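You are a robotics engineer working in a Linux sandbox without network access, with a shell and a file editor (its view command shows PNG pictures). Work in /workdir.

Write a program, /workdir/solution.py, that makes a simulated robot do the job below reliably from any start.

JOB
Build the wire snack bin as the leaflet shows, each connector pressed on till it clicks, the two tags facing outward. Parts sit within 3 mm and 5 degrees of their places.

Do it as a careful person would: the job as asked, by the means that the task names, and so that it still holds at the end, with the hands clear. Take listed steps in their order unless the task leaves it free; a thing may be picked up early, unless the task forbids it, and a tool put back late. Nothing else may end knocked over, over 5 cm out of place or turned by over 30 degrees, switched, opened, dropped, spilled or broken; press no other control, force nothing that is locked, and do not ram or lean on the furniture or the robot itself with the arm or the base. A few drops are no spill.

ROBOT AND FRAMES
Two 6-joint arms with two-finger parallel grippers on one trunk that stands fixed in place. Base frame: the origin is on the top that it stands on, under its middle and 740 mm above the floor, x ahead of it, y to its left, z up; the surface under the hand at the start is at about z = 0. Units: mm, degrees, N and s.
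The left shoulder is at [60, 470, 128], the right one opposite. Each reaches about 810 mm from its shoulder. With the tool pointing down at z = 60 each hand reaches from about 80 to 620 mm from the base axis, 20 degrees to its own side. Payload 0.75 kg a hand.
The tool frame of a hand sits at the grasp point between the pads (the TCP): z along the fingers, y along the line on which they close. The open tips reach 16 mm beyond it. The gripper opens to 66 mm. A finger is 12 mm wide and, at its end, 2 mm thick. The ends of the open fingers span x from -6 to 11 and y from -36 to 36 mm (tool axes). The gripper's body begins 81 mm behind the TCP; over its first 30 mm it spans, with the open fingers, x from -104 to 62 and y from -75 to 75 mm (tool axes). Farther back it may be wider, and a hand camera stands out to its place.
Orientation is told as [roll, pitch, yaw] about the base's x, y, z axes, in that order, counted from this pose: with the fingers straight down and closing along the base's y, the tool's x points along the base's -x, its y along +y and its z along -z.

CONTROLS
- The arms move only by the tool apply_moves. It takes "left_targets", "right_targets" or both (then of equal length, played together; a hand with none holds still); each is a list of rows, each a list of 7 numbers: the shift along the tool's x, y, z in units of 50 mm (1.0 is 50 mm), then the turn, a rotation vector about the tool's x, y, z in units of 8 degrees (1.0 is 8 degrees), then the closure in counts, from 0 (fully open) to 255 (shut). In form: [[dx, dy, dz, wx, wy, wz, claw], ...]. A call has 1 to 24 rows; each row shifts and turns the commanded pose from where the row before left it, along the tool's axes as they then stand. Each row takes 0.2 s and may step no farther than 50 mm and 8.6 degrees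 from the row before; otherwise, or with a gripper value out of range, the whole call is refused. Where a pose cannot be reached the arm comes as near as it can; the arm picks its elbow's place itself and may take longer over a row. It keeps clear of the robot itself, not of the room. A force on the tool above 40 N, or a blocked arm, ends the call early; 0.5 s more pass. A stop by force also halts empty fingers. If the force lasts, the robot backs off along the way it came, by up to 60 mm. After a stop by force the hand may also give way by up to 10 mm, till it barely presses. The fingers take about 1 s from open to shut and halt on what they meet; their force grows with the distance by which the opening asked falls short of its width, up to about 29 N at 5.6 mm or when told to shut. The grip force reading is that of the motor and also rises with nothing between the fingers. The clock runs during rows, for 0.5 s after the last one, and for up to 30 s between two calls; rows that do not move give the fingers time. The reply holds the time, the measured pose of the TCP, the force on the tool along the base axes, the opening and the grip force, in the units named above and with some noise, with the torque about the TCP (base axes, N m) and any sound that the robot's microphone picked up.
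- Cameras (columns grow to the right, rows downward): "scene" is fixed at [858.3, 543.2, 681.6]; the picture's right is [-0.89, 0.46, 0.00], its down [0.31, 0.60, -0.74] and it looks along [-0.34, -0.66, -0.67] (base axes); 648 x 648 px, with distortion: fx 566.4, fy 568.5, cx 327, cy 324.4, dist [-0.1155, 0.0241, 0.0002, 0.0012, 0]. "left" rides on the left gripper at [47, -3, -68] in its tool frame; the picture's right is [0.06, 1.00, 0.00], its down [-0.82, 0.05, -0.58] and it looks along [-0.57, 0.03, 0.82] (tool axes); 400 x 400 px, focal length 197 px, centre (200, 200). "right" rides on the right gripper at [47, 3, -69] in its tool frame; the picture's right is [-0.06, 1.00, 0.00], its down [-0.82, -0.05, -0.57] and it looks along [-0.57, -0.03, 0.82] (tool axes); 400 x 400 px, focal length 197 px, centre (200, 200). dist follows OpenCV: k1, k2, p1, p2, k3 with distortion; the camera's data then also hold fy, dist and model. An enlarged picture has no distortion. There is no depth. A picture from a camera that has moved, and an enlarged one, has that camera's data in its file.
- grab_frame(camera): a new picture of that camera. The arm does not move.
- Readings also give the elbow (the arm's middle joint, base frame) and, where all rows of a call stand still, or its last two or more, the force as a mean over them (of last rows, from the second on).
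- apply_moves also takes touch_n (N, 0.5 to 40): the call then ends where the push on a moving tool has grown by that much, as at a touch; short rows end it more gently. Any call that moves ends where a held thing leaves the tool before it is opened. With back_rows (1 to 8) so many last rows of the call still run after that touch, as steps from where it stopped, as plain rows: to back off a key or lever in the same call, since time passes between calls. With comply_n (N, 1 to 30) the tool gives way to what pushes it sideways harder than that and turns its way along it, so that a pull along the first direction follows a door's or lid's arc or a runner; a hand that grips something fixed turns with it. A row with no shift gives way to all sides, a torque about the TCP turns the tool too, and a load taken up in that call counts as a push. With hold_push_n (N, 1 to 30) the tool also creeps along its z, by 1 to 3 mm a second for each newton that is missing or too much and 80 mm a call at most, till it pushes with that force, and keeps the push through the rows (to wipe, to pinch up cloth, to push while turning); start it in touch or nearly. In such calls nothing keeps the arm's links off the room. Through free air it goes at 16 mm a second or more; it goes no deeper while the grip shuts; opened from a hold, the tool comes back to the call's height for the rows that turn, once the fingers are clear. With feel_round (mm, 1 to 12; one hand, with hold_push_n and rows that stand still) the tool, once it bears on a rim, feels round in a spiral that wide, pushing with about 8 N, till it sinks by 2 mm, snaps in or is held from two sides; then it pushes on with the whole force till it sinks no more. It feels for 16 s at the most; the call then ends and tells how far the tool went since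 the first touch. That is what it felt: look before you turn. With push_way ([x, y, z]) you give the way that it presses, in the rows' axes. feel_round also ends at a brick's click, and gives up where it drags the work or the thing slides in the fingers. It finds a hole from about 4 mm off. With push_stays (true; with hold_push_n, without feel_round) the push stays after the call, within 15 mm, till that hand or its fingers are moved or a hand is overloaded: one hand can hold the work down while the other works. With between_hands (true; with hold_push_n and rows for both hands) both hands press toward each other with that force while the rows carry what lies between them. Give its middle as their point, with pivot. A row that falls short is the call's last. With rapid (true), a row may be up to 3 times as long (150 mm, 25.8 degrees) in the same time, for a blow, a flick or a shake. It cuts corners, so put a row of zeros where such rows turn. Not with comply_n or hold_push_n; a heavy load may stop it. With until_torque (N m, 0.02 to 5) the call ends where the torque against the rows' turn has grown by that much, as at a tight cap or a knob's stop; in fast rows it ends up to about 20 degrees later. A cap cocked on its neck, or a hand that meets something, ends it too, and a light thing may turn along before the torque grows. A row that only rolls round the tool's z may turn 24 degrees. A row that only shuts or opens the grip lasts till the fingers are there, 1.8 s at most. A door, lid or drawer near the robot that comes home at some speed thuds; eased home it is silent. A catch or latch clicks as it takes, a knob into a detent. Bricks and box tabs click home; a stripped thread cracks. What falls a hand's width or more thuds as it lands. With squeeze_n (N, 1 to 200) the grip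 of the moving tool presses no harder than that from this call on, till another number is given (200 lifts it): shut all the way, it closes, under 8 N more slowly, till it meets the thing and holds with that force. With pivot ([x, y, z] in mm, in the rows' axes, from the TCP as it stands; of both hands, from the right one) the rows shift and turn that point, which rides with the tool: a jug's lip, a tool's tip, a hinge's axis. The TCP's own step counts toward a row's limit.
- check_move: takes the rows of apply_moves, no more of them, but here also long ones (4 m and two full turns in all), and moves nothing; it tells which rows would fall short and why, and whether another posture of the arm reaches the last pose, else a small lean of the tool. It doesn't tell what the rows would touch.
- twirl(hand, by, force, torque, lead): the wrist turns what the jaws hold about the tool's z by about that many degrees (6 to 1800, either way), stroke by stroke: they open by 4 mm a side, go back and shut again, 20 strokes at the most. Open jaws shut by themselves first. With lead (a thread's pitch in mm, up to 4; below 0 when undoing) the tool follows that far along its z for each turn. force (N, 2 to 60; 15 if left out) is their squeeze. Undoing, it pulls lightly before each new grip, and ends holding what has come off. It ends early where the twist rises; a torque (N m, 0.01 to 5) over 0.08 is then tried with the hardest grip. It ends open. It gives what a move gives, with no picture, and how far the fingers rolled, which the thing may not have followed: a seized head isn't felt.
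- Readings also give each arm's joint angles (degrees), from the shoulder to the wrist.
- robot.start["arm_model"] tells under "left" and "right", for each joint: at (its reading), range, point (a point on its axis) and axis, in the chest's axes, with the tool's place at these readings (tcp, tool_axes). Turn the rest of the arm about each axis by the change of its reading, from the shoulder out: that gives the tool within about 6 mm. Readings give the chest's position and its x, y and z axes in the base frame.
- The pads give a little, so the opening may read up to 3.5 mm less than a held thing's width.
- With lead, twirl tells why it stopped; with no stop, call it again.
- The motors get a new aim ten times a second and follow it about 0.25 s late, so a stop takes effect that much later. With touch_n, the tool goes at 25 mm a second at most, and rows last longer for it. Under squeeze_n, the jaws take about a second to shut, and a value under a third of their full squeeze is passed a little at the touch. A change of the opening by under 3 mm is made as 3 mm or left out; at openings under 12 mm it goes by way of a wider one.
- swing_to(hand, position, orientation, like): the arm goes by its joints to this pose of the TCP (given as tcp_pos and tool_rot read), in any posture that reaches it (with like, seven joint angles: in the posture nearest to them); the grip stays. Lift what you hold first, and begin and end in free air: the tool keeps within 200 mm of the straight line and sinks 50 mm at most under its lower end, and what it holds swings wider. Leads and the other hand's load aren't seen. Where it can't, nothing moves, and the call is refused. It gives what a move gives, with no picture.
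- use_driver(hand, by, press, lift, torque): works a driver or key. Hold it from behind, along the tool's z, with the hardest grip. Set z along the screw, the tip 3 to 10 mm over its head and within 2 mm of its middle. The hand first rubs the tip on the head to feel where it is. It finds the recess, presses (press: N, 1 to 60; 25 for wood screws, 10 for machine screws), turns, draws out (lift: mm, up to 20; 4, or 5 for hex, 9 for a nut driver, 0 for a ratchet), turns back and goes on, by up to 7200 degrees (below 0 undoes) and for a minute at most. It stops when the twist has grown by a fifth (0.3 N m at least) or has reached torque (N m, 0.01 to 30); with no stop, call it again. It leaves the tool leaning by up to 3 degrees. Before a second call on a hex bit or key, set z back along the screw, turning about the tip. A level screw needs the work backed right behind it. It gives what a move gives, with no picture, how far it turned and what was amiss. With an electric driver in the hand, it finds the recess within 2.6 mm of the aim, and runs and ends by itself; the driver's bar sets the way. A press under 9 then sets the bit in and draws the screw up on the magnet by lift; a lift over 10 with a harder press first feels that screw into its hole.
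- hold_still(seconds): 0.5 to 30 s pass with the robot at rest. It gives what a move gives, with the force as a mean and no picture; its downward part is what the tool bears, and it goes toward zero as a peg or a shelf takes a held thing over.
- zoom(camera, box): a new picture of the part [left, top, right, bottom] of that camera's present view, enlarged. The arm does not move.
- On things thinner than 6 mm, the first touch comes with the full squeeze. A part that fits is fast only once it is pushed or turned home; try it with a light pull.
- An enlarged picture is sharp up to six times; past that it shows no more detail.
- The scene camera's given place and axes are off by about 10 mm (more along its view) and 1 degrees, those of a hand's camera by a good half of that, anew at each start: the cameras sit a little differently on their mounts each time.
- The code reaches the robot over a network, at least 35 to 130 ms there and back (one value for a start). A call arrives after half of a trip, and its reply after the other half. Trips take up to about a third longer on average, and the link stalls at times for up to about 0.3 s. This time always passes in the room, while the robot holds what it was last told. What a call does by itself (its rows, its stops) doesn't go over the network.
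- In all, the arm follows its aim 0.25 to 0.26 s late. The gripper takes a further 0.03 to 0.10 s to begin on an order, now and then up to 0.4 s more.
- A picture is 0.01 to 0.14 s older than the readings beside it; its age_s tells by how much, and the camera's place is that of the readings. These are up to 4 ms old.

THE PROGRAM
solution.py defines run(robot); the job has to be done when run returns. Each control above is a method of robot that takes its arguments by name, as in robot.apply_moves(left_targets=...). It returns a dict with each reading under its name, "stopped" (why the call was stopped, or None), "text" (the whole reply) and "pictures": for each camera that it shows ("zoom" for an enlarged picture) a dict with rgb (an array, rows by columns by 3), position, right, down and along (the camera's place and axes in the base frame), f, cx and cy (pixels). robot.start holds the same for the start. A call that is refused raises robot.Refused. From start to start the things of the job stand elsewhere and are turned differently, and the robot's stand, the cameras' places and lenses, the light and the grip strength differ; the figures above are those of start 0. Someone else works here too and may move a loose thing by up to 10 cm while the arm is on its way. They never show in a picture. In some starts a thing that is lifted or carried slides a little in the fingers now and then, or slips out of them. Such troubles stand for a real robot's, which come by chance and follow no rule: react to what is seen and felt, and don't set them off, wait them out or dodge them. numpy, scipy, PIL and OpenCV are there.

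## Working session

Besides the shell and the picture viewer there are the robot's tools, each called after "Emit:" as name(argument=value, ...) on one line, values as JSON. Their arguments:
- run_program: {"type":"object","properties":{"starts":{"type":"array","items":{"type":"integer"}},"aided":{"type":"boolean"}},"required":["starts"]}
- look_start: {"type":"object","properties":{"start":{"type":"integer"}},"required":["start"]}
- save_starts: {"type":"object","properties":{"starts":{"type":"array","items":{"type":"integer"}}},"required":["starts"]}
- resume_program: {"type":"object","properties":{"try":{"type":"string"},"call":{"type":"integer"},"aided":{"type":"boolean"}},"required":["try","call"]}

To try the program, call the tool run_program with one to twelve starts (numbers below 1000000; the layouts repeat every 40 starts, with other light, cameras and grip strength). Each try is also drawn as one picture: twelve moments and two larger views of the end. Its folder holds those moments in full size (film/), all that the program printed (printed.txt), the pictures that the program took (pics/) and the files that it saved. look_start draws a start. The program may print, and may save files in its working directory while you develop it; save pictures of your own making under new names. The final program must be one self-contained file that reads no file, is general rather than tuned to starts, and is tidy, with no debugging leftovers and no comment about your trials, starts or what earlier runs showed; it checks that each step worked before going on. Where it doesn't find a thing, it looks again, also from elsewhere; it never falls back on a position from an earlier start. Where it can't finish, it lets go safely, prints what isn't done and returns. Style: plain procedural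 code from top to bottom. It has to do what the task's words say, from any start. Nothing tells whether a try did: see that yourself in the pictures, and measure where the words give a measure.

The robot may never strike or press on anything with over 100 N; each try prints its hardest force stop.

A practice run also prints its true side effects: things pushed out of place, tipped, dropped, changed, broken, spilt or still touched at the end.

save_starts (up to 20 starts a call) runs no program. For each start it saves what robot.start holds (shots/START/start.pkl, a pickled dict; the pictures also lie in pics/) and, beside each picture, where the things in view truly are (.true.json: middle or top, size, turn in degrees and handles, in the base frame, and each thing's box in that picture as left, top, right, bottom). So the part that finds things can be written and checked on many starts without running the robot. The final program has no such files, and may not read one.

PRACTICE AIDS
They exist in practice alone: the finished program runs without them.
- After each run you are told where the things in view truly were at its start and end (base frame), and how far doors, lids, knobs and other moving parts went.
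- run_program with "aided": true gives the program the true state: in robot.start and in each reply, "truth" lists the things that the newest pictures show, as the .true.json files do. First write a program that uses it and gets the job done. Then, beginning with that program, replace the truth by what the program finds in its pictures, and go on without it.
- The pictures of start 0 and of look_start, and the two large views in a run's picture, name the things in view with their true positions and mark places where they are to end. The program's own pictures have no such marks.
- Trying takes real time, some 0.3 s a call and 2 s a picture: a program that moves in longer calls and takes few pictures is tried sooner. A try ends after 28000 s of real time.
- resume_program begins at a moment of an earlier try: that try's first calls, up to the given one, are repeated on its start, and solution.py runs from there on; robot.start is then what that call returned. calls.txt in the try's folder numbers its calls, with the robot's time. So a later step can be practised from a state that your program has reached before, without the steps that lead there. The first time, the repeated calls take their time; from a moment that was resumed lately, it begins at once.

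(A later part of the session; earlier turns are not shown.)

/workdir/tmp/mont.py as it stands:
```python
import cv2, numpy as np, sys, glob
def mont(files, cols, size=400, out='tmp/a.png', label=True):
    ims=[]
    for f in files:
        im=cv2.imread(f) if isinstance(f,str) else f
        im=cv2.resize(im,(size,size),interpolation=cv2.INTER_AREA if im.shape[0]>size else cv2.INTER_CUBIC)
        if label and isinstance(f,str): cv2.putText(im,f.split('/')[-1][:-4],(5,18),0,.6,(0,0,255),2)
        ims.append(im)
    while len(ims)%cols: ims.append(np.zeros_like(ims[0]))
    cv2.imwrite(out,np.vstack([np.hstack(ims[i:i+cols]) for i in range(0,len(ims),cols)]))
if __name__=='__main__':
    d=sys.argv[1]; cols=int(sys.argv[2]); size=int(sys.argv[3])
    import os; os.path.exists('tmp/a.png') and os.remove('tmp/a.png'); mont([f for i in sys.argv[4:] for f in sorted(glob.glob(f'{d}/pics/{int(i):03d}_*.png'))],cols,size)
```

Emit:
run_program(starts=[18], aided=true)

```text
start 18: the program ran to its end; ended at 69 s after 51 calls; force stops 1, the hardest at 42 N; side effects: wire grid3 is still touched; picture: runs/008_start18/film.png
truly, at the start (base frame, mm): wire bin floor middle [515.0, -6.0, 10.0], turned -113.0 degrees; wire grid middle [598.0, -281.0, 67.0], turned 87.0 degrees; wire grid middle [561.0, -279.0, 67.0], turned 87.0 degrees; wire grid middle [524.0, -277.0, 67.0], turned 87.0 degrees; wire grid middle [487.0, -274.0, 67.0], turned 87.0 degrees; wire grid middle [450.0, -272.0, 67.0], turned 87.0 degrees; wire grid middle [413.0, -270.0, 67.0], turned 87.0 degrees; wire grid middle [376.0, -268.0, 67.0], turned 87.0 degrees; sweet tag middle [375.0, 355.0, 36.0], turned 90.0 degrees; salty tag middle [375.0, 265.0, 36.0], turned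 90.0 degrees; slotted connector middle [581.0, 234.0, 19.0], turned -106.0 degrees; slotted connector middle [575.0, 350.0, 19.0], turned 115.0 degrees; slotted connector middle [505.0, 270.0, 19.0], turned 140.0 degrees; slotted connector middle [505.0, 350.0, 19.0], turned 165.0 degrees; slotted connector middle [435.0, 270.0, 19.0], turned -170.0 degrees; slotted connector middle [435.0, 350.0, 19.0], turned -145.0 degrees
truly, at the end (base frame, mm): wire bin floor middle [515.0, -6.0, 10.0], turned -113.0 degrees; wire grid middle [612.0, -244.0, 67.0], turned 86.0 degrees; wire grid middle [575.0, -242.0, 67.0], turned 86.0 degrees; wire grid middle [540.0, -238.0, 67.0], turned 86.0 degrees; wire grid middle [501.0, -237.0, 67.0], turned 86.0 degrees; wire grid middle [464.0, -235.0, 67.0], turned 86.0 degrees; wire grid middle [427.0, -232.0, 67.0], turned 86.0 degrees; wire grid middle [447.0, -486.0, 2.0], turned 57.0 degrees; sweet tag middle [375.0, 355.0, 36.0], turned 90.0 degrees; salty tag middle [375.0, 265.0, 36.0], turned 90.0 degrees; slotted connector middle [581.0, 234.0, 19.0], turned -106.0 degrees; slotted connector middle [575.0, 350.0, 19.0], turned 115.0 degrees; slotted connector middle [505.0, 270.0, 19.0], turned 140.0 degrees; slotted connector middle [505.0, 350.0, 19.0], turned 165.0 degrees; slotted connector middle [435.0, 270.0, 19.0], turned -170.0 degrees; slotted connector middle [435.0, 350.0, 19.0], turned -145.0 degrees
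```

```bash
cd /workdir; cat runs/008_start18/log.txt | sed 's/, /,/g' ; python3 tmp/mont.py runs/008_start18 5 360 $(seq 1 150)
```

```text
[47.65,-7.2,127.0,-44.18,43.09,169.22]
-16 [0.17,-2.36,-17.31] [-1.75,-1.45,-0.15]
-11 [1.65,2.99,-11.51] [-0.62,-0.54,0.87]
-6 [0.34,2.07,-6.66] [-0.09,-0.35,0.64]
-3 [0.05,0.12,-3.51] [-0.31,0.03,0.98]
0 [0.87,0.66,-0.33] [0.06,0.34,1.12]
0 [-0.45,-0.32,0.69] [0.19,-0.28,0.96]
grip 2.8 33.1 [-0.15,-0.06,1.15] [0.3,-0.14,1.58]
lift [371.44,-269.87,126.1] [-0.1,0.16,-1.1] 2.8 []
lift [370.92,-270.0,133.67] [0.08,0.0,-2.38] 2.5 []
lift [370.61,-269.62,144.64] [0.06,0.15,-2.37] 2.5 []
lift [372.41,-269.14,154.81] [0.36,0.06,-2.25] 2.5 []
[([377.0,-270.0,96.0],87.0,2)]
[([407.0,-271.0,207.0],87.0,34)]
20 [([388.0,-269.0,206.0],87.0,15)]
-20 [([409.0,-267.0,211.0],87.0,34)]
STOPPED stopped in row 3 (right hand): the force on the tool passed its limit at 42 N (the readings are from after the stop); the commanded pose is now the measured one
push [570.96,-375.13,53.58] [-8.28,-4.67,21.23] ['stops so far: 1,the hardest at 42 N']
push [572.06,-372.74,53.57] [-6.45,-4.96,20.92] ['stops so far: 1,the hardest at 42 N']
push [572.86,-370.15,53.46] [-6.36,-6.15,21.53] ['stops so far: 1,the hardest at 42 N']
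push [573.36,-366.37,53.15] [-4.56,-6.44,21.26] ['stops so far: 1,the hardest at 42 N']
push [574.67,-361.38,53.24] [-4.21,-6.23,20.82] ['stops so far: 1,the hardest at 42 N']
push [575.27,-356.69,53.33] [-3.63,-6.33,20.4] ['stops so far: 1,the hardest at 42 N']
push [575.97,-350.2,53.02] [-3.36,-6.39,20.13] ['stops so far: 1,the hardest at 42 N']
push [576.18,-345.41,53.01] [-2.6,-6.79,19.78] ['stops so far: 1,the hardest at 42 N']
push [575.68,-338.51,53.0] [-2.55,-6.69,19.21] ['stops so far: 1,the hardest at 42 N']
push [576.77,-338.61,53.08] [-4.08,-8.34,19.3] ['stops so far: 1,the hardest at 42 N']
```

View /workdir/tmp/a.png

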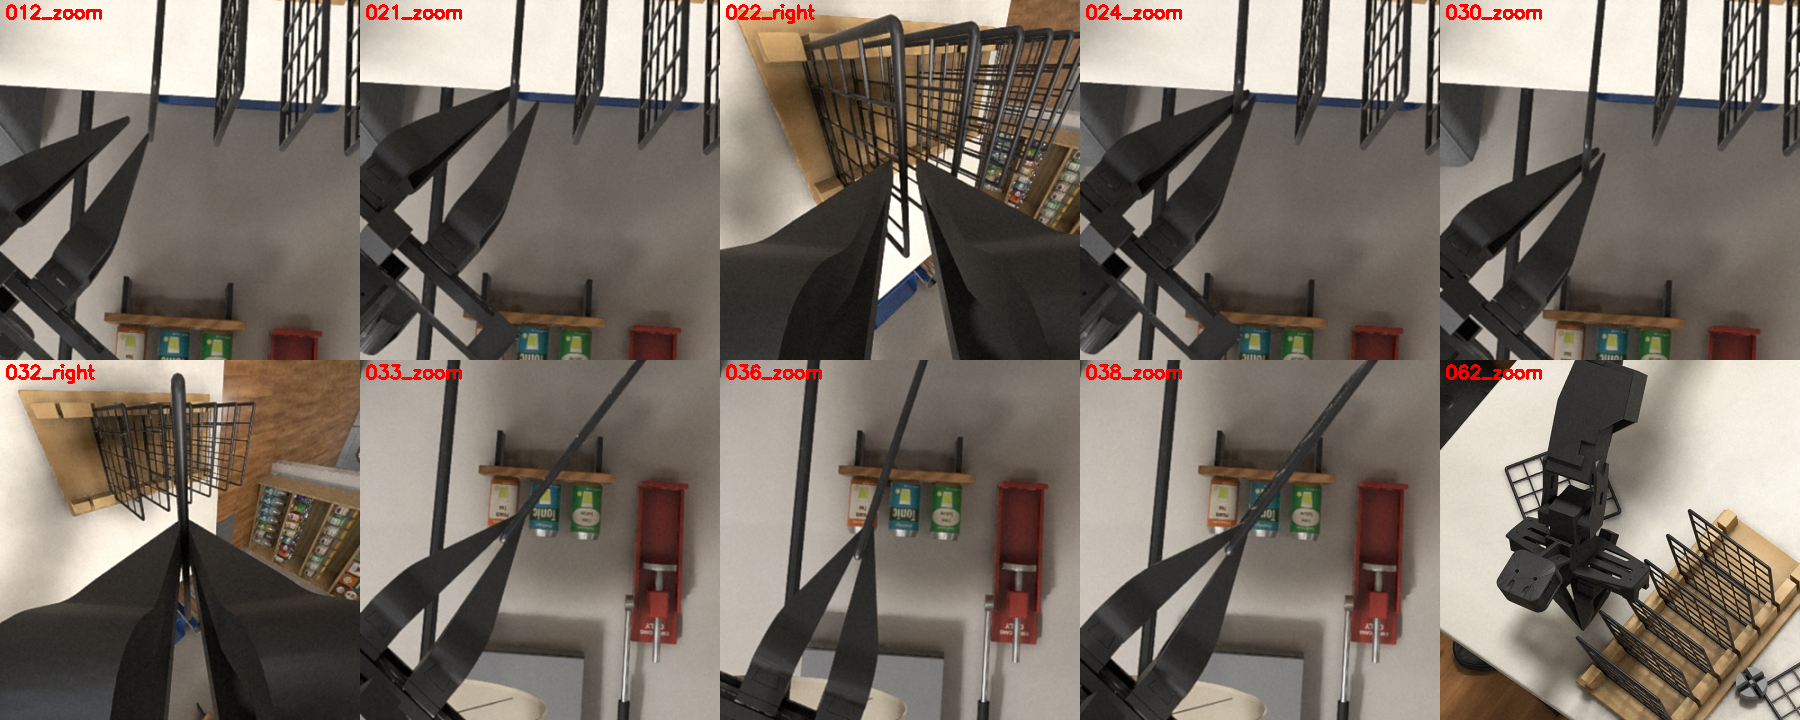

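```bash
cd /workdir; ls; ls src exp tmp runs; cat src/a_geom.py
```

```text
exp
pics
runs
shots
solution.py
src
start0
tmp
exp:
devlog.py
e1.py
e2.py
e3.py
e4.py
mini.py

runs:
002_start0
003_start4
004_start0
005_start18
005_start5
005_start7
006_start18
007_start18
008_start18

src:
a_geom.py

tmp:
a.png
g0.py
g1.py
g2.py
k0.py
k1.py
k2.py
leaf.py
mont.py
ortho.py
sheet.py
sheet_a.png
sheet_b.png
sheet_c.png
t1.py
v0.py
import math
from types import SimpleNamespace

import cv2
import numpy as np
from scipy import ndimage
from scipy.spatial.transform import Rotation

# ------------------------------------------------------------------ poses

EX, EY, EZ = np.eye(3)
TOOL_DOWN = np.diag([-1.0, 1.0, -1.0])


def unit(v):
    v = np.asarray(v, float)
    return v / np.linalg.norm(v, axis=-1, keepdims=True)


def rot(axis, degrees):
    return turn(np.asarray(axis, float) * math.radians(degrees))


def turn(vector):
    """Rotation matrix of a rotation vector in radians."""
    return cv2.Rodrigues(np.array(vector, float))[0]


def turn_vector(R):
    return Rotation.from_matrix(R).as_rotvec()


def pose(R=np.eye(3), p=(0, 0, 0)):
    T = np.eye(4)
    T[:3, :3] = R
    T[:3, 3] = p
    return T


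def shift(x=0.0, y=0.0, z=0.0):
    return pose(p=(x, y, z))


def inverse(T):
    return pose(T[:3, :3].T, -T[:3, :3].T @ T[:3, 3])


def carry(T, points):
    return np.asarray(points, float) @ T[:3, :3].T + T[:3, 3]


def nudge(step):
    """Pose of a step: shift in mm, then rotation vector in radians."""
    return pose(turn(step[3:]), step[:3])


def step_of(T):
    return np.concatenate([T[:3, 3], turn_vector(T[:3, :3])])


def apart(A, B):
    """Distance (mm) and angle (degrees) between two poses."""
    step = step_of(inverse(A) @ B)
    return np.linalg.norm(step[:3]), math.degrees(np.linalg.norm(step[3:]))


def blend(A, B, share):
    step = turn_vector(A[:3, :3].T @ B[:3, :3])
    return pose(A[:3, :3] @ turn(step * share), A[:3, 3] + share * (B[:3, 3] - A[:3, 3]))


def heading(T):
    return math.degrees(math.atan2(T[1, 0], T[0, 0]))


# ------------------------------------------------------------------ the arms' build

SIDES = ("left", "right")
SIGN = {"left": -1.0, "right": 1.0}
SHOULDER = {"left": np.array([60.0, 470.0, 128.2]), "right": np.array([60.0, -470.0, 128.2])}
UPPER_ARM = np.array([60.0, 0.0, 300.0])
FOREARM, HAND = 300.0, 199.7
JOINT_LOW = np.array([-175.0, -104.0, 2.0, -175.0, -105.0, -175.0])
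JOINT_HIGH = np.array([175.0, 70.0, 178.0, 175.0, 126.0, 175.0])


def other(side):
    return "left" if side == "right" else "right"


def about_y(degrees):
    c, s = math.cos(math.radians(degrees)), math.sin(math.radians(degrees))
    return np.array([[c, 0, s], [0, 1, 0], [-s, 0, c]])


def about_z(degrees):
    c, s = math.cos(math.radians(degrees)), math.sin(math.radians(degrees))
    return np.array([[c, -s, 0], [s, c, 0], [0, 0, 1]])


def chain(side, q):
    """Tool pose, and a point and the axis of each joint, at the joint angles q."""
    s = SIGN[side]
    waist = about_z(s * q[0])
    elbow = SHOULDER[side] + waist @ about_y(q[1]) @ UPPER_ARM
    forearm = waist @ about_y(q[1] + q[2])
    wrist = elbow + FOREARM * forearm[:, 2]
    rolled = forearm @ about_z(s * q[3])
    R = rolled @ about_y(q[4]) @ about_z(s * q[5])
    points = np.array([SHOULDER[side], SHOULDER[side], elbow, wrist, wrist, wrist])
    axes = np.array([s * EZ, waist[:, 1], waist[:, 1], s * forearm[:, 2], rolled[:, 1], s * R[:, 2]])
    return pose(R, wrist + HAND * R[:, 2]), points, axes


def forward(side, q):
    return chain(side, q)[0]


def jacobian(side, q):
    """Motion of the TCP (base axes; mm, radians) for a radian of each joint."""
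    T, points, axes = chain(side, q)
    return np.vstack([np.cross(axes, T[:3, 3] - points).T, axes.T])


def joints_for(side, T, like=None):
    """Joint angles for a tool pose, elbow up; None where it is too far."""
    s = SIGN[side]
    w = T[:3, 3] - HAND * T[:3, 2] - SHOULDER[side]
    out, upper = math.hypot(w[0], w[1]), math.hypot(UPPER_ARM[0], UPPER_ARM[2])
    far = math.hypot(out, w[2])
    cosine = (far * far - upper * upper - FOREARM * FOREARM) / (2 * upper * FOREARM)
    if abs(cosine) > 1:
        return None
    bend, kink = math.acos(cosine), math.atan2(UPPER_ARM[0], UPPER_ARM[2])
    lean = math.atan2(out, w[2]) - math.atan2(FOREARM * math.sin(bend), upper + FOREARM * cosine)
    waist, shoulder, elbow = np.degrees([math.atan2(w[1], w[0]), lean - kink, bend + kink])
    M = (about_z(waist) @ about_y(shoulder + elbow)).T @ T[:3, :3]
    roll, pitch, spin = np.degrees([math.atan2(M[1, 2], M[0, 2]), math.acos(min(1, max(-1, M[2, 2]))),
                                    math.atan2(M[2, 1], -M[2, 0])])
    q = np.array([s * waist, shoulder, elbow, s * roll, pitch, s * spin])
    if like is not None:
        q[[3, 5]] += 360 * np.round((like[[3, 5]] - q[[3, 5]]) / 360)
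    return q
```

```bash
cd /workdir; cat exp/devlog.py exp/mini.py; cat tmp/v0.py
```

```text
# ---- development logging
import pickle, time as _time, os as _os
LOG = []
_pic_no = [0]
_logf = open('log.txt', 'w')
def log(*a):
    print(*[np.round(x, 2).tolist() if isinstance(x, np.ndarray) else (round(x, 2) if isinstance(x, float) else x) for x in a], file=_logf, flush=True)
class Logged:
    def __init__(self, robot):
        self.r = robot; self.start = robot.start; self.Refused = robot.Refused; self.n = 0
        LOG.append(('start', {}, self.strip(robot.start)))
    def strip(self, r):
        d = {k: v for k, v in r.items() if k != 'pictures'}
        d['pictures'] = {c: {k: v for k, v in p.items() if k != 'rgb'} for c, p in r.get('pictures', {}).items()}
        return d
    def __getattr__(self, name):
        f = getattr(self.r, name)
        def call(**k):
            r = f(**k)
            self.n += 1
            LOG.append((name, k, self.strip(r)))
            return r
        return call
def save_log():
    pickle.dump(LOG, open('log.pkl', 'wb'))

def read_pose(r, side):
    return pose(Rotation.from_euler('xyz', r[side + '_tool_rot'], degrees=True).as_matrix() @ TOOL_DOWN, r[side + '_tcp_pos'])
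CMD = {}; CLAW = {'left': 0, 'right': 0}; LAST = {}
def init(robot):
    for s in SIDES: CMD[s] = read_pose(robot.start, s)
    LAST.update(robot.start)
def rows_to(side, poses):
    rows = []; T = CMD[side]
    for G in poses:
        d, a = apart(T, G); n = max(1, math.ceil(max(d / 40, a / 7.5)))
        T0 = T
        for i in range(1, n + 1):
            N = blend(T0, G, i / n); st = step_of(inverse(T) @ N)
            rows.append([*(st[:3] / 50), *(np.degrees(st[3:]) / 8), CLAW[side]]); T = N
    CMD[side] = T
    return [[float(x) for x in r] for r in rows]
def go(robot, side, *poses, rest=2, **k):
    rows = rows_to(side, poses) + [[0]*6 + [CLAW[side]]] * rest
    for i in range(0, len(rows), 24):
        r = robot.apply_moves(**{side + '_targets': rows[i:i + 24]}, **k)
        LAST.update(r)
        LOG[-1][2]['cmd'] = CMD[side].copy() if i + 24 >= len(rows) else None
        if r['stopped']:
            log('STOPPED', r['stopped']); CMD[side] = read_pose(r, side); break
    return r
def goj(robot, side, G, **k):
    q0 = joints_for(side, CMD[side]); q1 = joints_for(side, G)
    n = max(1, math.ceil(np.abs(q1 - q0).max() / 5))
    return go(robot, side, *[forward(side, q0 + (q1 - q0) * i / n) for i in range(1, n + 1)], **k)
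def tool(p, head, tilt, spin=0):
    return pose(about_z(head) @ about_y(-tilt) @ TOOL_DOWN @ about_z(spin), p)
def ok(side, T):
    q = joints_for(side, T)
    return q is not None and (q > JOINT_LOW + 3).all() and (q < JOINT_HIGH - 3).all() and q[2] > 30 and q[4] > 15
def zoom_at(robot, side, P, half):
    T = read_pose(LAST, side)
    cam = CAM[side]
    c = carry(inverse(T @ cam), P); u = 200 + 197 * c[:2] / c[2]; h = max(34, 197 * half / np.linalg.norm(c))
    u = np.clip(u, h, 400 - h)
    return robot.zoom(camera=side, box=[int(u[0] - h), int(u[1] - h), int(u[0] + h), int(u[1] + h)])
CAM = {}
def init_cam(robot):
    for s in SIDES:
        p = robot.start['pictures'][s]
        CAM[s] = inverse(read_pose(robot.start, s)) @ pose(np.array([p['right'], p['down'], p['along']]).T, p['position'])
OFF = {'left': np.array([-1.14, 0.01, -0.2, 3.23, -0.86, 0.]), 'right': np.array([-0.23, -0.17, 0., 0.66, 0.04, -3.3])}
def sync(robot, side, T):
    e = Rotation.from_matrix(T[:3, :3] @ TOOL_DOWN).as_euler('xyz', degrees=True)
    q = joints_for(side, T)
    r = robot.swing_to(hand=side, position=T[:3, 3].tolist(), orientation=e.tolist(), like=np.insert(q, 2, 0).tolist())
    CMD[side] = T.copy(); LAST.update(r); LOG[-1][2]['cmd'] = T.copy()
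    return r
def to_read(side, T): return forward(side, joints_for(side, T) - OFF[side])
def true_now(side): return forward(side, joints_for(side, read_pose(LAST, side)) + OFF[side])
def settle(robot, side, T, n=3):
    q = joints_for(side, T) - OFF[side]
    for i in range(n):
        e = q - joints_for(side, read_pose(LAST, side))
        go(robot, side, forward(side, joints_for(side, CMD[side]) + e), rest=3)
def look_pose(side, P, head, down, dist):
    R = about_z(head) @ about_y(-(90 - down - 35)) @ TOOL_DOWN
    C = R @ CAM[side][:3, :3]
    return pose(R, np.array(P) - C[:, 2] * dist - R @ CAM[side][:3, 3])
def zoom_scene(robot, P, half):
    p = robot.start['pictures']['scene']; d = np.array(P) - p['position']
    x, y, z = d @ p['right'], d @ p['down'], d @ p['along']; x, y = x / z, y / z; s = 1 + p['dist'][0] * (x * x + y * y)
    u = np.array([p['cx'] + p['f'] * x * s, p['cy'] + p['fy'] * y * s]); h = max(54, p['f'] * half / z); u = np.clip(u, h, 648 - h)
    return robot.zoom(camera='scene', box=[int(u[0] - h), int(u[1] - h), int(u[0] + h), int(u[1] + h)])
def extra(r):
    known = ('time', 'left_', 'right_', 'chest', 'right j', 'left j')
    return [l for l in r['text'].split('\n') if not l.startswith(known)]
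def truth(r, name): return [(t['centre'], t['yaw'], t['tilt']) for t in r.get('truth', []) if name in t['name']]
def width(s, w): CLAW[s] = int(round(255 * (1 - w / 66)))
import pickle,sys,glob,json
exec(open('src/a_geom.py').read()); exec(open('exp/mini.py').read())
sys.path.insert(0,'tmp'); from mont import mont
def load_view(f):
    j=json.load(open(f[:-4]+'.json')); bgr=cv2.imread(f)
    R=np.array([j['right'],j['down'],j['along']]).T; u,_,vt=np.linalg.svd(R)
    return SimpleNamespace(bgr=bgr,gray=cv2.cvtColor(bgr,cv2.COLOR_BGR2GRAY).astype(np.float32),C=pose(u@vt,j['position']),f=j['f'],c=np.array([j['cx'],j['cy']])-0.5)
def proj(v,X): return v.c+v.f*X[...,:2]/X[...,2:]
def grid_wires(h=56,inner=(-33.6,-11.2,11.2,33.6),r=2,ri=1):
    W=[]
    for a in (-h,*inner,h):
        rr=r if abs(a)==h else ri
        W+= [[a,0,-h,a,0,h,rr],[-h,0,a,h,0,a,rr]]
    return np.array(W,float)
def move_w(T,W): return np.hstack([carry(T,W[:,:3]),carry(T,W[:,3:6]),W[:,6:]])
def floor_wires(z=5,c=62.5,**k):
    return np.vstack([move_w(pose(rot(EX,90),(s*c,0,z)),grid_wires(**k)) for s in (-1,1)])
FEET=np.array([[x,y,0] for x in(-125,0,125) for y in(-62.5,62.5)],float)
def samples(W,n=10):
    t=(np.arange(n)+.5)/n; t=np.array([(i+o)/5 for i in range(5) for o in(.3,.5,.7)])
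    P=W[:,None,:3]+t[None,:,None]*(W[:,None,3:6]-W[:,None,:3]); D=np.repeat(unit(W[:,3:6]-W[:,:3])[:,None],len(t),1)
    return P.reshape(-1,3),D.reshape(-1,3),np.repeat(W[:,6],len(t)),np.repeat(np.arange(len(W)),len(t))
def look(img,uv): 
    return cv2.remap(img,uv[...,0].astype(np.float32),uv[...,1].astype(np.float32),cv2.INTER_LINEAR,borderMode=cv2.BORDER_REPLICATE)
def measure(v,M,P,D,r,search):
    X=carry(M,P); uv=proj(v,X); t=unit(proj(v,X+D@M[:3,:3].T)-uv); n=t[:,::-1]*[1,-1]
    w=np.maximum(r*v.f/X[:,2],1.0)
    s=np.arange(-search,search+.01,.25)
    g=cv2.GaussianBlur(v.gray,(0,0),.7)
    def at(o): return sum(look(g,uv[:,None]+n[:,None]*(s[None]+o[:,None])[...,None]+k*t[:,None]) for k in(-1,0,1))/3
    a=at(-w-.8)-at(-w+.8); b=at(w+.8)-at(w-.8)
    sc=np.sqrt(np.maximum(a,0)*np.maximum(b,0))
    k=np.argmax(sc*np.exp(-.5*(s/search)**2),1); k=np.clip(k,1,len(s)-2); i=np.arange(len(k))
    y0,y1,y2=sc[i,k-1],sc[i,k],sc[i,k+1]
    off=s[k]+.25*np.clip(.5*(y0-y2)/np.minimum(y0-2*y1+y2,-1e-6),-1,1)
    good=(y1>6)&(uv>4).all(1)&(uv<v.gray.shape[0]-5).all(1)&(X[:,2]>20)
    return uv+n*off[:,None],n,good,y1
def hidden(M,P):
    eye=inverse(M)[:3,3]; h=np.zeros(len(P),bool)
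    for z in np.linspace(0,22,8):
        Q=P+(eye-P)*(np.maximum(z-P[:,2],0)/(eye[2]-P[:,2]))[:,None]
        h|=(np.linalg.norm(Q[:,None,:2]-FEET[None,:,:2],axis=2)<22).any(1)
    return h
def coarse(v,M,P,rng):
    g=np.log(v.gray+20); k=int(8*v.f/M[2,3])|1
    d=cv2.GaussianBlur(cv2.morphologyEx(g,cv2.MORPH_BLACKHAT,np.ones((max(k,5),)*2,np.uint8)),(0,0),max(1,1.2*v.f/M[2,3])); d=np.minimum(d,np.percentile(d,95))
    best=(-1,)
    for roll in range(-8,9,2):
      for sc in(.95,.975,1,1.025,1.05):
        M2=pose(rot(unit(M[:3,3]),roll))@M; M2[:3,3]*=sc
        uv=np.round(proj(v,carry(M2,P))).astype(int); T=np.zeros_like(d); ok=((uv>=0)&(uv<400)).all(1); T[uv[ok,1],uv[ok,0]]=1
        c=cv2.matchTemplate(cv2.copyMakeBorder(d,*[rng]*4,cv2.BORDER_CONSTANT),T,cv2.TM_CCORR)
        _,m,_,l=cv2.minMaxLoc(c)
        if m>best[0]: best=(m,M2,np.array(l)-rng)
    _,M2,l=best; a=unit(M2[:3,3]); b=unit([*(proj(v,M2[:3,3])+l-v.c)/v.f,1])
    return pose(turn(np.cross(a,b)))@M2
def fit(views,M,W,searches=(5,3,2,1.5)):
    P,D,r,idx=samples(W)
    for se in searches:
        vis=~hidden(M,P)
        obs=[(v,)+measure(v,M,P,D,r,se*max(1,v.f/400)) for v in views]
        for it in range(4):
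            H=np.zeros((6,6)); b=np.zeros(6); res=[]
            for v,uv,n,good,sc in obs:
                g=good&vis; X=carry(M,P[g]); e=((uv[g]-proj(v,X))*n[g]).sum(1)
                a=np.c_[n[g],-(n[g]*X[:,:2]).sum(1)/X[:,2]]*v.f/X[:,2:]; a=a@M[:3,:3]
                J=np.c_[a,np.cross(P[g],a)]; w=1/(1+(e/(se*.2*max(1,v.f/400)))**2)**2/.3**2
                H+=J.T@(J*w[:,None]); b+=J.T@(w*e); res.append((g,e))
            M=M@nudge(np.linalg.solve(H+1e-6*np.eye(6),b))
    return M,H,res,obs
def draw(v,M,W,k=2):
    im=cv2.resize(v.bgr,None,fx=k,fy=k,interpolation=cv2.INTER_CUBIC)
    for w in W:
        a,b=((proj(v,carry(M,w[:6].reshape(2,3)))+.5)*k-.5)*16
        cv2.line(im,tuple(a.astype(int)),tuple(b.astype(int)),(0,255,0),1,cv2.LINE_AA,4)
    return im
if __name__=='__main__':
  for run in sys.argv[1:]:
    L=pickle.load(open(run+'/log.pkl','rb')); fl=[t for t in L[0][2]['truth'] if 'floor' in t['name']][0]
    F=pose(about_z(fl['yaw']),[*fl['centre'][:2],0]); W=floor_wires(); out=[]; ims=[]; acc=[[] for _ in W]
    files=dict(zip([i for i,l in enumerate(L) if i and l[2]['pictures']],sorted(glob.glob(run+'/pics/*.png'),key=lambda f:int(f.split('/')[-1].split('_')[0]))[3:]))
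    for i,(name,k,r) in enumerate(L):
        if name=='grab_frame' and k['camera']!='scene':
            s=k['camera']; v=load_view(files[i]); z=load_view(files[i+1])
            M=inverse(v.C)@F; P=samples(W)[0]
            M=coarse(v,M,P[~hidden(M,P)],30)
            M,H,res,obs=fit([v,z],M,W)
            g,e=res[1]; 
            E=step_of(inverse(v.C)@F@inverse(M))
            out.append(dict(files=(files[i],files[i+1]),side=s,i=i,M=M,H=H,C=v.C,r=L[i-1][2],n=(np.abs(e)<.6).sum(),med=np.median(np.abs(e)),F=F,prev=[x[2] for x in L[:i-1] if x[0]=='apply_moves' and s+'_targets' in x[1]][-1]))
            if len(ims)<6 and len(out)%5==1: ims.append(draw(z,M,W))
    print([(o['n'].item(),round(o['med'].item(),2)) for o in out][::4])
    pickle.dump(out,open(run+'/fits.pkl','wb')); mont(ims,3,520)
```

View /workdir/start0/pics/000_scene.png

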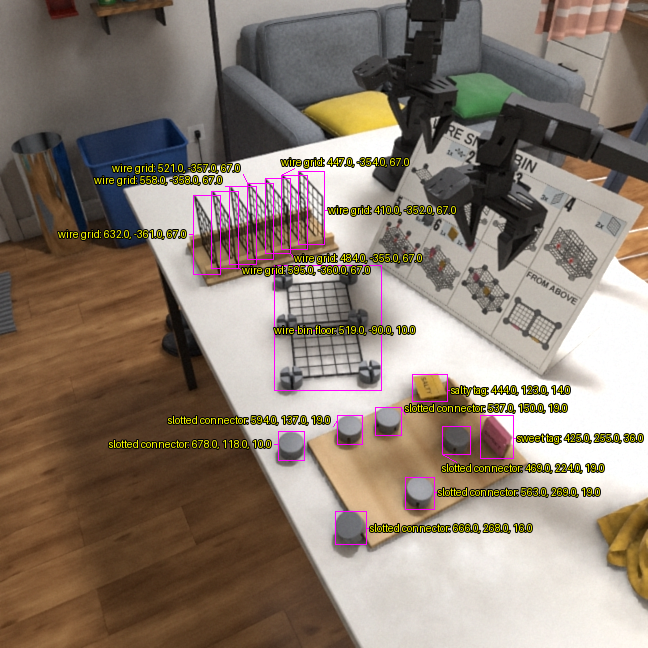

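```bash
cd /workdir; cat exp/e3.py; cat exp/e4.py; ls runs/006_start18 runs/006_start18/pics | head -80; cat shots/18/pics/000_scene.true.json | head -c 2500; cat tmp/mont.py
```

```text
def run(robot):
    robot = Logged(robot); init(robot); init_cam(robot)
    OFF['right'] = np.array([-0.23, -0.07, 0.15, 0.66, 0.0, -3.5])
    try:
        for s in SIDES:
            up = CMD[s].copy(); up[2, 3] = 290
            go(robot, s, up)
        eye = np.array(robot.start['pictures']['scene']['position'])
        sync(robot, 'right', tool([420, -480, 250], 0, 0))
        P = np.array([480, 150, 250.]); d = unit(P - eye)
        z = unit(np.cross(np.cross(d, [.6, -.8, 0]), d))
        for R, claws in ((np.array([-d, np.cross(z, -d), z]).T * [-1, -1, 1], (0, 255)), (np.array([np.cross(d, z), d, z]).T, (0,))):
            T = pose(R, P); log(np.linalg.det(R), joints_for('left', T))
            sync(robot, 'left', T)
            for c in claws:
                CLAW['left'] = c; go(robot, 'left', rest=7)
                zoom_scene(robot, carry(T, [0, 0, -120]), 170); zoom_scene(robot, carry(T, [0, 0, -30]), 70)
        B = pose(about_z(-113.45), [513.8, -6.8, 0]); W = carry(B, [62.5, -62.5, 120])
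        sync(robot, 'left', look_pose('left', W - [0, 0, 50], -80, 35, 370))
        s = 'right'
        G = tool([376, -268, 123], 87, 30); U = shift(z=60) @ G
        sync(robot, s, to_read(s, shift(z=130) @ G)); width(s, 22)
        go(robot, s, to_read(s, U), to_read(s, shift(z=25) @ G)); settle(robot, s, shift(z=25) @ G, 2)
        robot.grab_frame(camera=s)
        go(robot, s, shift(z=-25) @ CMD[s]); settle(robot, s, G, 1)
        CLAW[s] = 255; r = go(robot, s, rest=6); log('grip', r['right_gripper_width'], r['right_finger_force'], true_now(s)[:3, 3], r['right_mean force'])
        robot.grab_frame(camera=s)
        grip = inverse(true_now(s)) @ pose(about_z(87), [376, -268, 123])
        for k in range(3):
            r = go(robot, s, shift(z=10) @ CMD[s]); log('lift', true_now(s)[:3, 3], r['right_mean force'], extra(r))
        r = go(robot, s, shift(z=100) @ CMD[s]); robot.grab_frame(camera=s)
        r = zoom_scene(robot, true_now(s)[:3, 3] - [0, 0, 50], 110); log(truth(r, 'grid'))
        H = pose(about_z(66.55), W) @ inverse(grip)
        goj(robot, s, to_read(s, shift(z=80) @ H)); go(robot, s, to_read(s, shift(z=22) @ H)); settle(robot, s, shift(z=22) @ H, 3)
        robot.grab_frame(camera=s); zoom_at(robot, 'left', W - [0, 0, 50], 110); r = zoom_scene(robot, W - [0, 0, 50], 110); log(truth(r, 'grid'), truth(r, 'floor'))
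        for k in range(22):
            r = go(robot, s, shift(z=-3) @ CMD[s]); log('down', k, (true_now(s) @ grip)[:3, 3] - W, r['right_mean force'], extra(r))
            if k in (3, 6, 10): zoom_at(robot, 'left', W - [0, 0, 70], 90)
            if r['stopped']: break
        zoom_at(robot, 'left', W - [0, 0, 50], 110)
        go(robot, s, to_read(s, true_now(s))); width(s, 22); go(robot, s, rest=5)
        go(robot, s, shift(z=60) @ CMD[s]); zoom_at(robot, 'left', W - [0, 0, 50], 110); r = zoom_scene(robot, W - [0, 0, 50], 110); log(truth(r, 'grid'), truth(r, 'floor'))
    finally:
        save_log()

def run(robot):
    robot = Logged(robot); init(robot); init_cam(robot)
    OFF['right'] = np.array([-0.23, -0.07, 0.15, 0.66, 0.0, -3.5])
    try:
        for s in SIDES:
            up = CMD[s].copy(); up[2, 3] = 290
            go(robot, s, up)
        sync(robot, 'right', tool([420, -480, 250], 0, 0))
        W = np.array([376, -268, 123.])
        sync(robot, 'left', look_pose('left', W, -95, 15, 450))
        s = 'right'
        G = tool(W, -3, 38, 90) @ shift(z=-5)
        if G[1, 0] < 0: G = G @ pose(about_z(180))
        log(joints_for(s, G))
        width(s, 12)
        sync(robot, s, to_read(s, shift(z=100) @ G @ shift(z=-30)))
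        go(robot, s, to_read(s, G @ shift(z=-22))); settle(robot, s, G @ shift(z=-22), 3)
        zoom_at(robot, 'left', W, 90)
        for k in (-16, -11, -6, -3, 0, 0):
            settle(robot, s, G @ shift(z=k), 1); log(k, step_of(inverse(G) @ true_now(s))[:3], LAST['right_mean force'])
        zoom_at(robot, 'left', W, 90); robot.grab_frame(camera=s)
        CLAW[s] = 255; r = go(robot, s, rest=6); log('grip', r['right_gripper_width'], r['right_finger_force'], step_of(inverse(G) @ true_now(s))[:3], r['right_mean force'])
        zoom_at(robot, 'left', W, 90)
        for k in range(4):
            r = go(robot, s, shift(z=10) @ CMD[s]); log('lift', true_now(s)[:3, 3], r['right_mean force'], r['right_gripper_width'], extra(r))
        r = zoom_at(robot, 'left', W, 90); log(truth(r, 'grid')[-1:])
        r = go(robot, s, shift(z=100) @ CMD[s]); robot.grab_frame(camera=s)
        r = zoom_at(robot, 'left', W + [0, 0, 100], 90); log(truth(r, 'grid')[-1:])
        P = true_now(s)[:3, 3]
        for a in (20, -20):
            go(robot, s, pose(about_y(a) @ CMD[s][:3, :3], CMD[s][:3, 3]), rest=8)
            r = zoom_at(robot, 'left', W + [0, 0, 100], 90); log(a, truth(r, 'grid')[-1:])
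        # drop it far right, then push the rack
        goj(robot, s, to_read(s, pose(G[:3, :3], [420, -450, 270]))); go(robot, s, shift(z=-140) @ CMD[s]); width(s, 30); go(robot, s, rest=5); go(robot, s, shift(z=100) @ CMD[s])
        CLAW[s] = 255
        T = tool([560, -375, 25], 15, 25)
        goj(robot, s, to_read(s, shift(z=150) @ T)); go(robot, s, to_read(s, T)); settle(robot, s, T, 2)
        for k in range(10):
            r = go(robot, s, shift(y=6) @ CMD[s]); log('push', true_now(s)[:3, 3], r['right_mean force'], extra(r))
            if r['stopped']: break
        r = zoom_scene(robot, [480, -350, 50], 200)
    finally:
        save_log()
runs/006_start18:
calls.txt
film
film.png
log.pkl
log.txt
pics
printed.txt
solution.py

runs/006_start18/pics:
000_left.json
000_left.png
000_right.json
000_right.png
000_scene.json
000_scene.png
093_left.json
093_left.png
094_zoom.json
094_zoom.png
100_left.json
100_left.png
101_zoom.json
101_zoom.png
108_left.json
108_left.png
109_zoom.json
109_zoom.png
116_left.json
116_left.png
117_zoom.json
117_zoom.png
123_left.json
123_left.png
124_zoom.json
124_zoom.png
130_left.json
130_left.png
131_zoom.json
131_zoom.png
137_left.json
137_left.png
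138_zoom.json
138_zoom.png
144_zoom.json
144_zoom.png
145_right.json
145_right.png
147_zoom.json
147_zoom.png
148_right.json
148_right.png
150_zoom.json
150_zoom.png
151_right.json
151_right.png
155_zoom.json
155_zoom.png
157_zoom.json
157_zoom.png
159_zoom.json
159_zoom.png
{"time_s": 0.0, "things": [{"name": "wire bin floor", "centre": [515.0, -6.0, 10.0], "size": [286.0, 161.0, 20.0], "yaw": -113.0, "tilt": 0, "foot_top_z": [0.0, 20.0], "box": [277, 232, 415, 387]}, {"name": "wire grid", "centre": [598.0, -281.0, 67.0], "size": [116.0, 4.0, 116.0], "yaw": 87.0, "tilt": 0, "foot_top_z": [9.0, 125.0], "box": [175, 230, 233, 284]}, {"name": "wire grid", "centre": [561.0, -279.0, 67.0], "size": [116.0, 4.0, 116.0], "yaw": 87.0, "tilt": 0, "foot_top_z": [9.0, 125.0], "box": [188, 215, 244, 269]}, {"name": "wire grid", "centre": [524.0, -277.0, 67.0], "size": [116.0, 4.0, 116.0], "yaw": 87.0, "tilt": 0, "foot_top_z": [9.0, 125.0], "box": [200, 201, 256, 255]}, {"name": "wire grid", "centre": [487.0, -274.0, 67.0], "size": [116.0, 4.0, 116.0], "yaw": 87.0, "tilt": 0, "foot_top_z": [9.0, 125.0], "box": [213, 186, 268, 242]}, {"name": "wire grid", "centre": [450.0, -272.0, 67.0], "size": [116.0, 4.0, 116.0], "yaw": 87.0, "tilt": 0, "foot_top_z": [9.0, 125.0], "box": [226, 172, 278, 227]}, {"name": "wire grid", "centre": [413.0, -270.0, 67.0], "size": [116.0, 4.0, 116.0], "yaw": 87.0, "tilt": 0, "foot_top_z": [9.0, 125.0], "box": [238, 158, 290, 214]}, {"name": "wire grid", "centre": [376.0, -268.0, 67.0], "size": [116.0, 4.0, 116.0], "yaw": 87.0, "tilt": 0, "foot_top_z": [9.0, 125.0], "box": [251, 145, 301, 201]}, {"name": "sweet tag", "centre": [375.0, 355.0, 36.0], "size": [44.0, 11.0, 42.0], "yaw": 90.0, "tilt": 0, "foot_top_z": [15.0, 57.0], "box": [524, 339, 553, 358]}, {"name":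 "salty tag", "centre": [375.0, 265.0, 36.0], "size": [44.0, 11.0, 42.0], "yaw": 90.0, "tilt": 0, "foot_top_z": [15.0, 57.0], "box": [486, 313, 514, 333]}, {"name": "slotted connector", "centre": [581.0, 234.0, 19.0], "size": [36.0, 36.0, 20.0], "yaw": -106.0, "tilt": 0, "foot_top_z": [9.0, 29.0], "box": [420, 393, 440, 413]}, {"name": "slotted connector", "centre": [575.0, 350.0, 19.0], "size": [36.0, 36.0, 20.0], "yaw": 115.0, "tilt": 0, "foot_top_z": [9.0, 29.0], "box": [472, 424, 493, 444]}, {"name": "slotted connector", "centre": [505.0, 270.0, 19.0], "size": [36.0, 36.0, 20.0], "yaw": 140.0, "tilt": 0, "foot_top_z": [9.0, 29.0], "box": [456, 371, 476, 390]}, {"name": "slotted connector", "centre": [505.0, 350.0, 19.0], "size": [36.0, 36.0, 20.0], "yaw": 165.0, "tilt": 0, "foot_top_z": [9.0, 29.0], "box": [490, 393, 511, 413]}, {"name": "slotted connector", "centre": [435.0, 270.0, 19.0], "size": [36.0, 36.0, 20.0], "yaw": -170.0, "tilt": 0, "foot_timport cv2, numpy as np, sys, glob
def mont(files, cols, size=400, out='tmp/a.png', label=True):
    ims=[]
    for f in files:
        im=cv2.imread(f) if isinstance(f,str) else f
        im=cv2.resize(im,(size,size),interpolation=cv2.INTER_AREA if im.shape[0]>size else cv2.INTER_CUBIC)
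        if label and isinstance(f,str): cv2.putText(im,f.split('/')[-1][:-4],(5,18),0,.6,(0,0,255),2)
        ims.append(im)
    while len(ims)%cols: ims.append(np.zeros_like(ims[0]))
    cv2.imwrite(out,np.vstack([np.hstack(ims[i:i+cols]) for i in range(0,len(ims),cols)]))
if __name__=='__main__':
    d=sys.argv[1]; cols=int(sys.argv[2]); size=int(sys.argv[3])
    import os; os.path.exists('tmp/a.png') and os.remove('tmp/a.png'); mont([f for i in sys.argv[4:] for f in sorted(glob.glob(f'{d}/pics/{int(i):03d}_*.png'))],cols,size)
```

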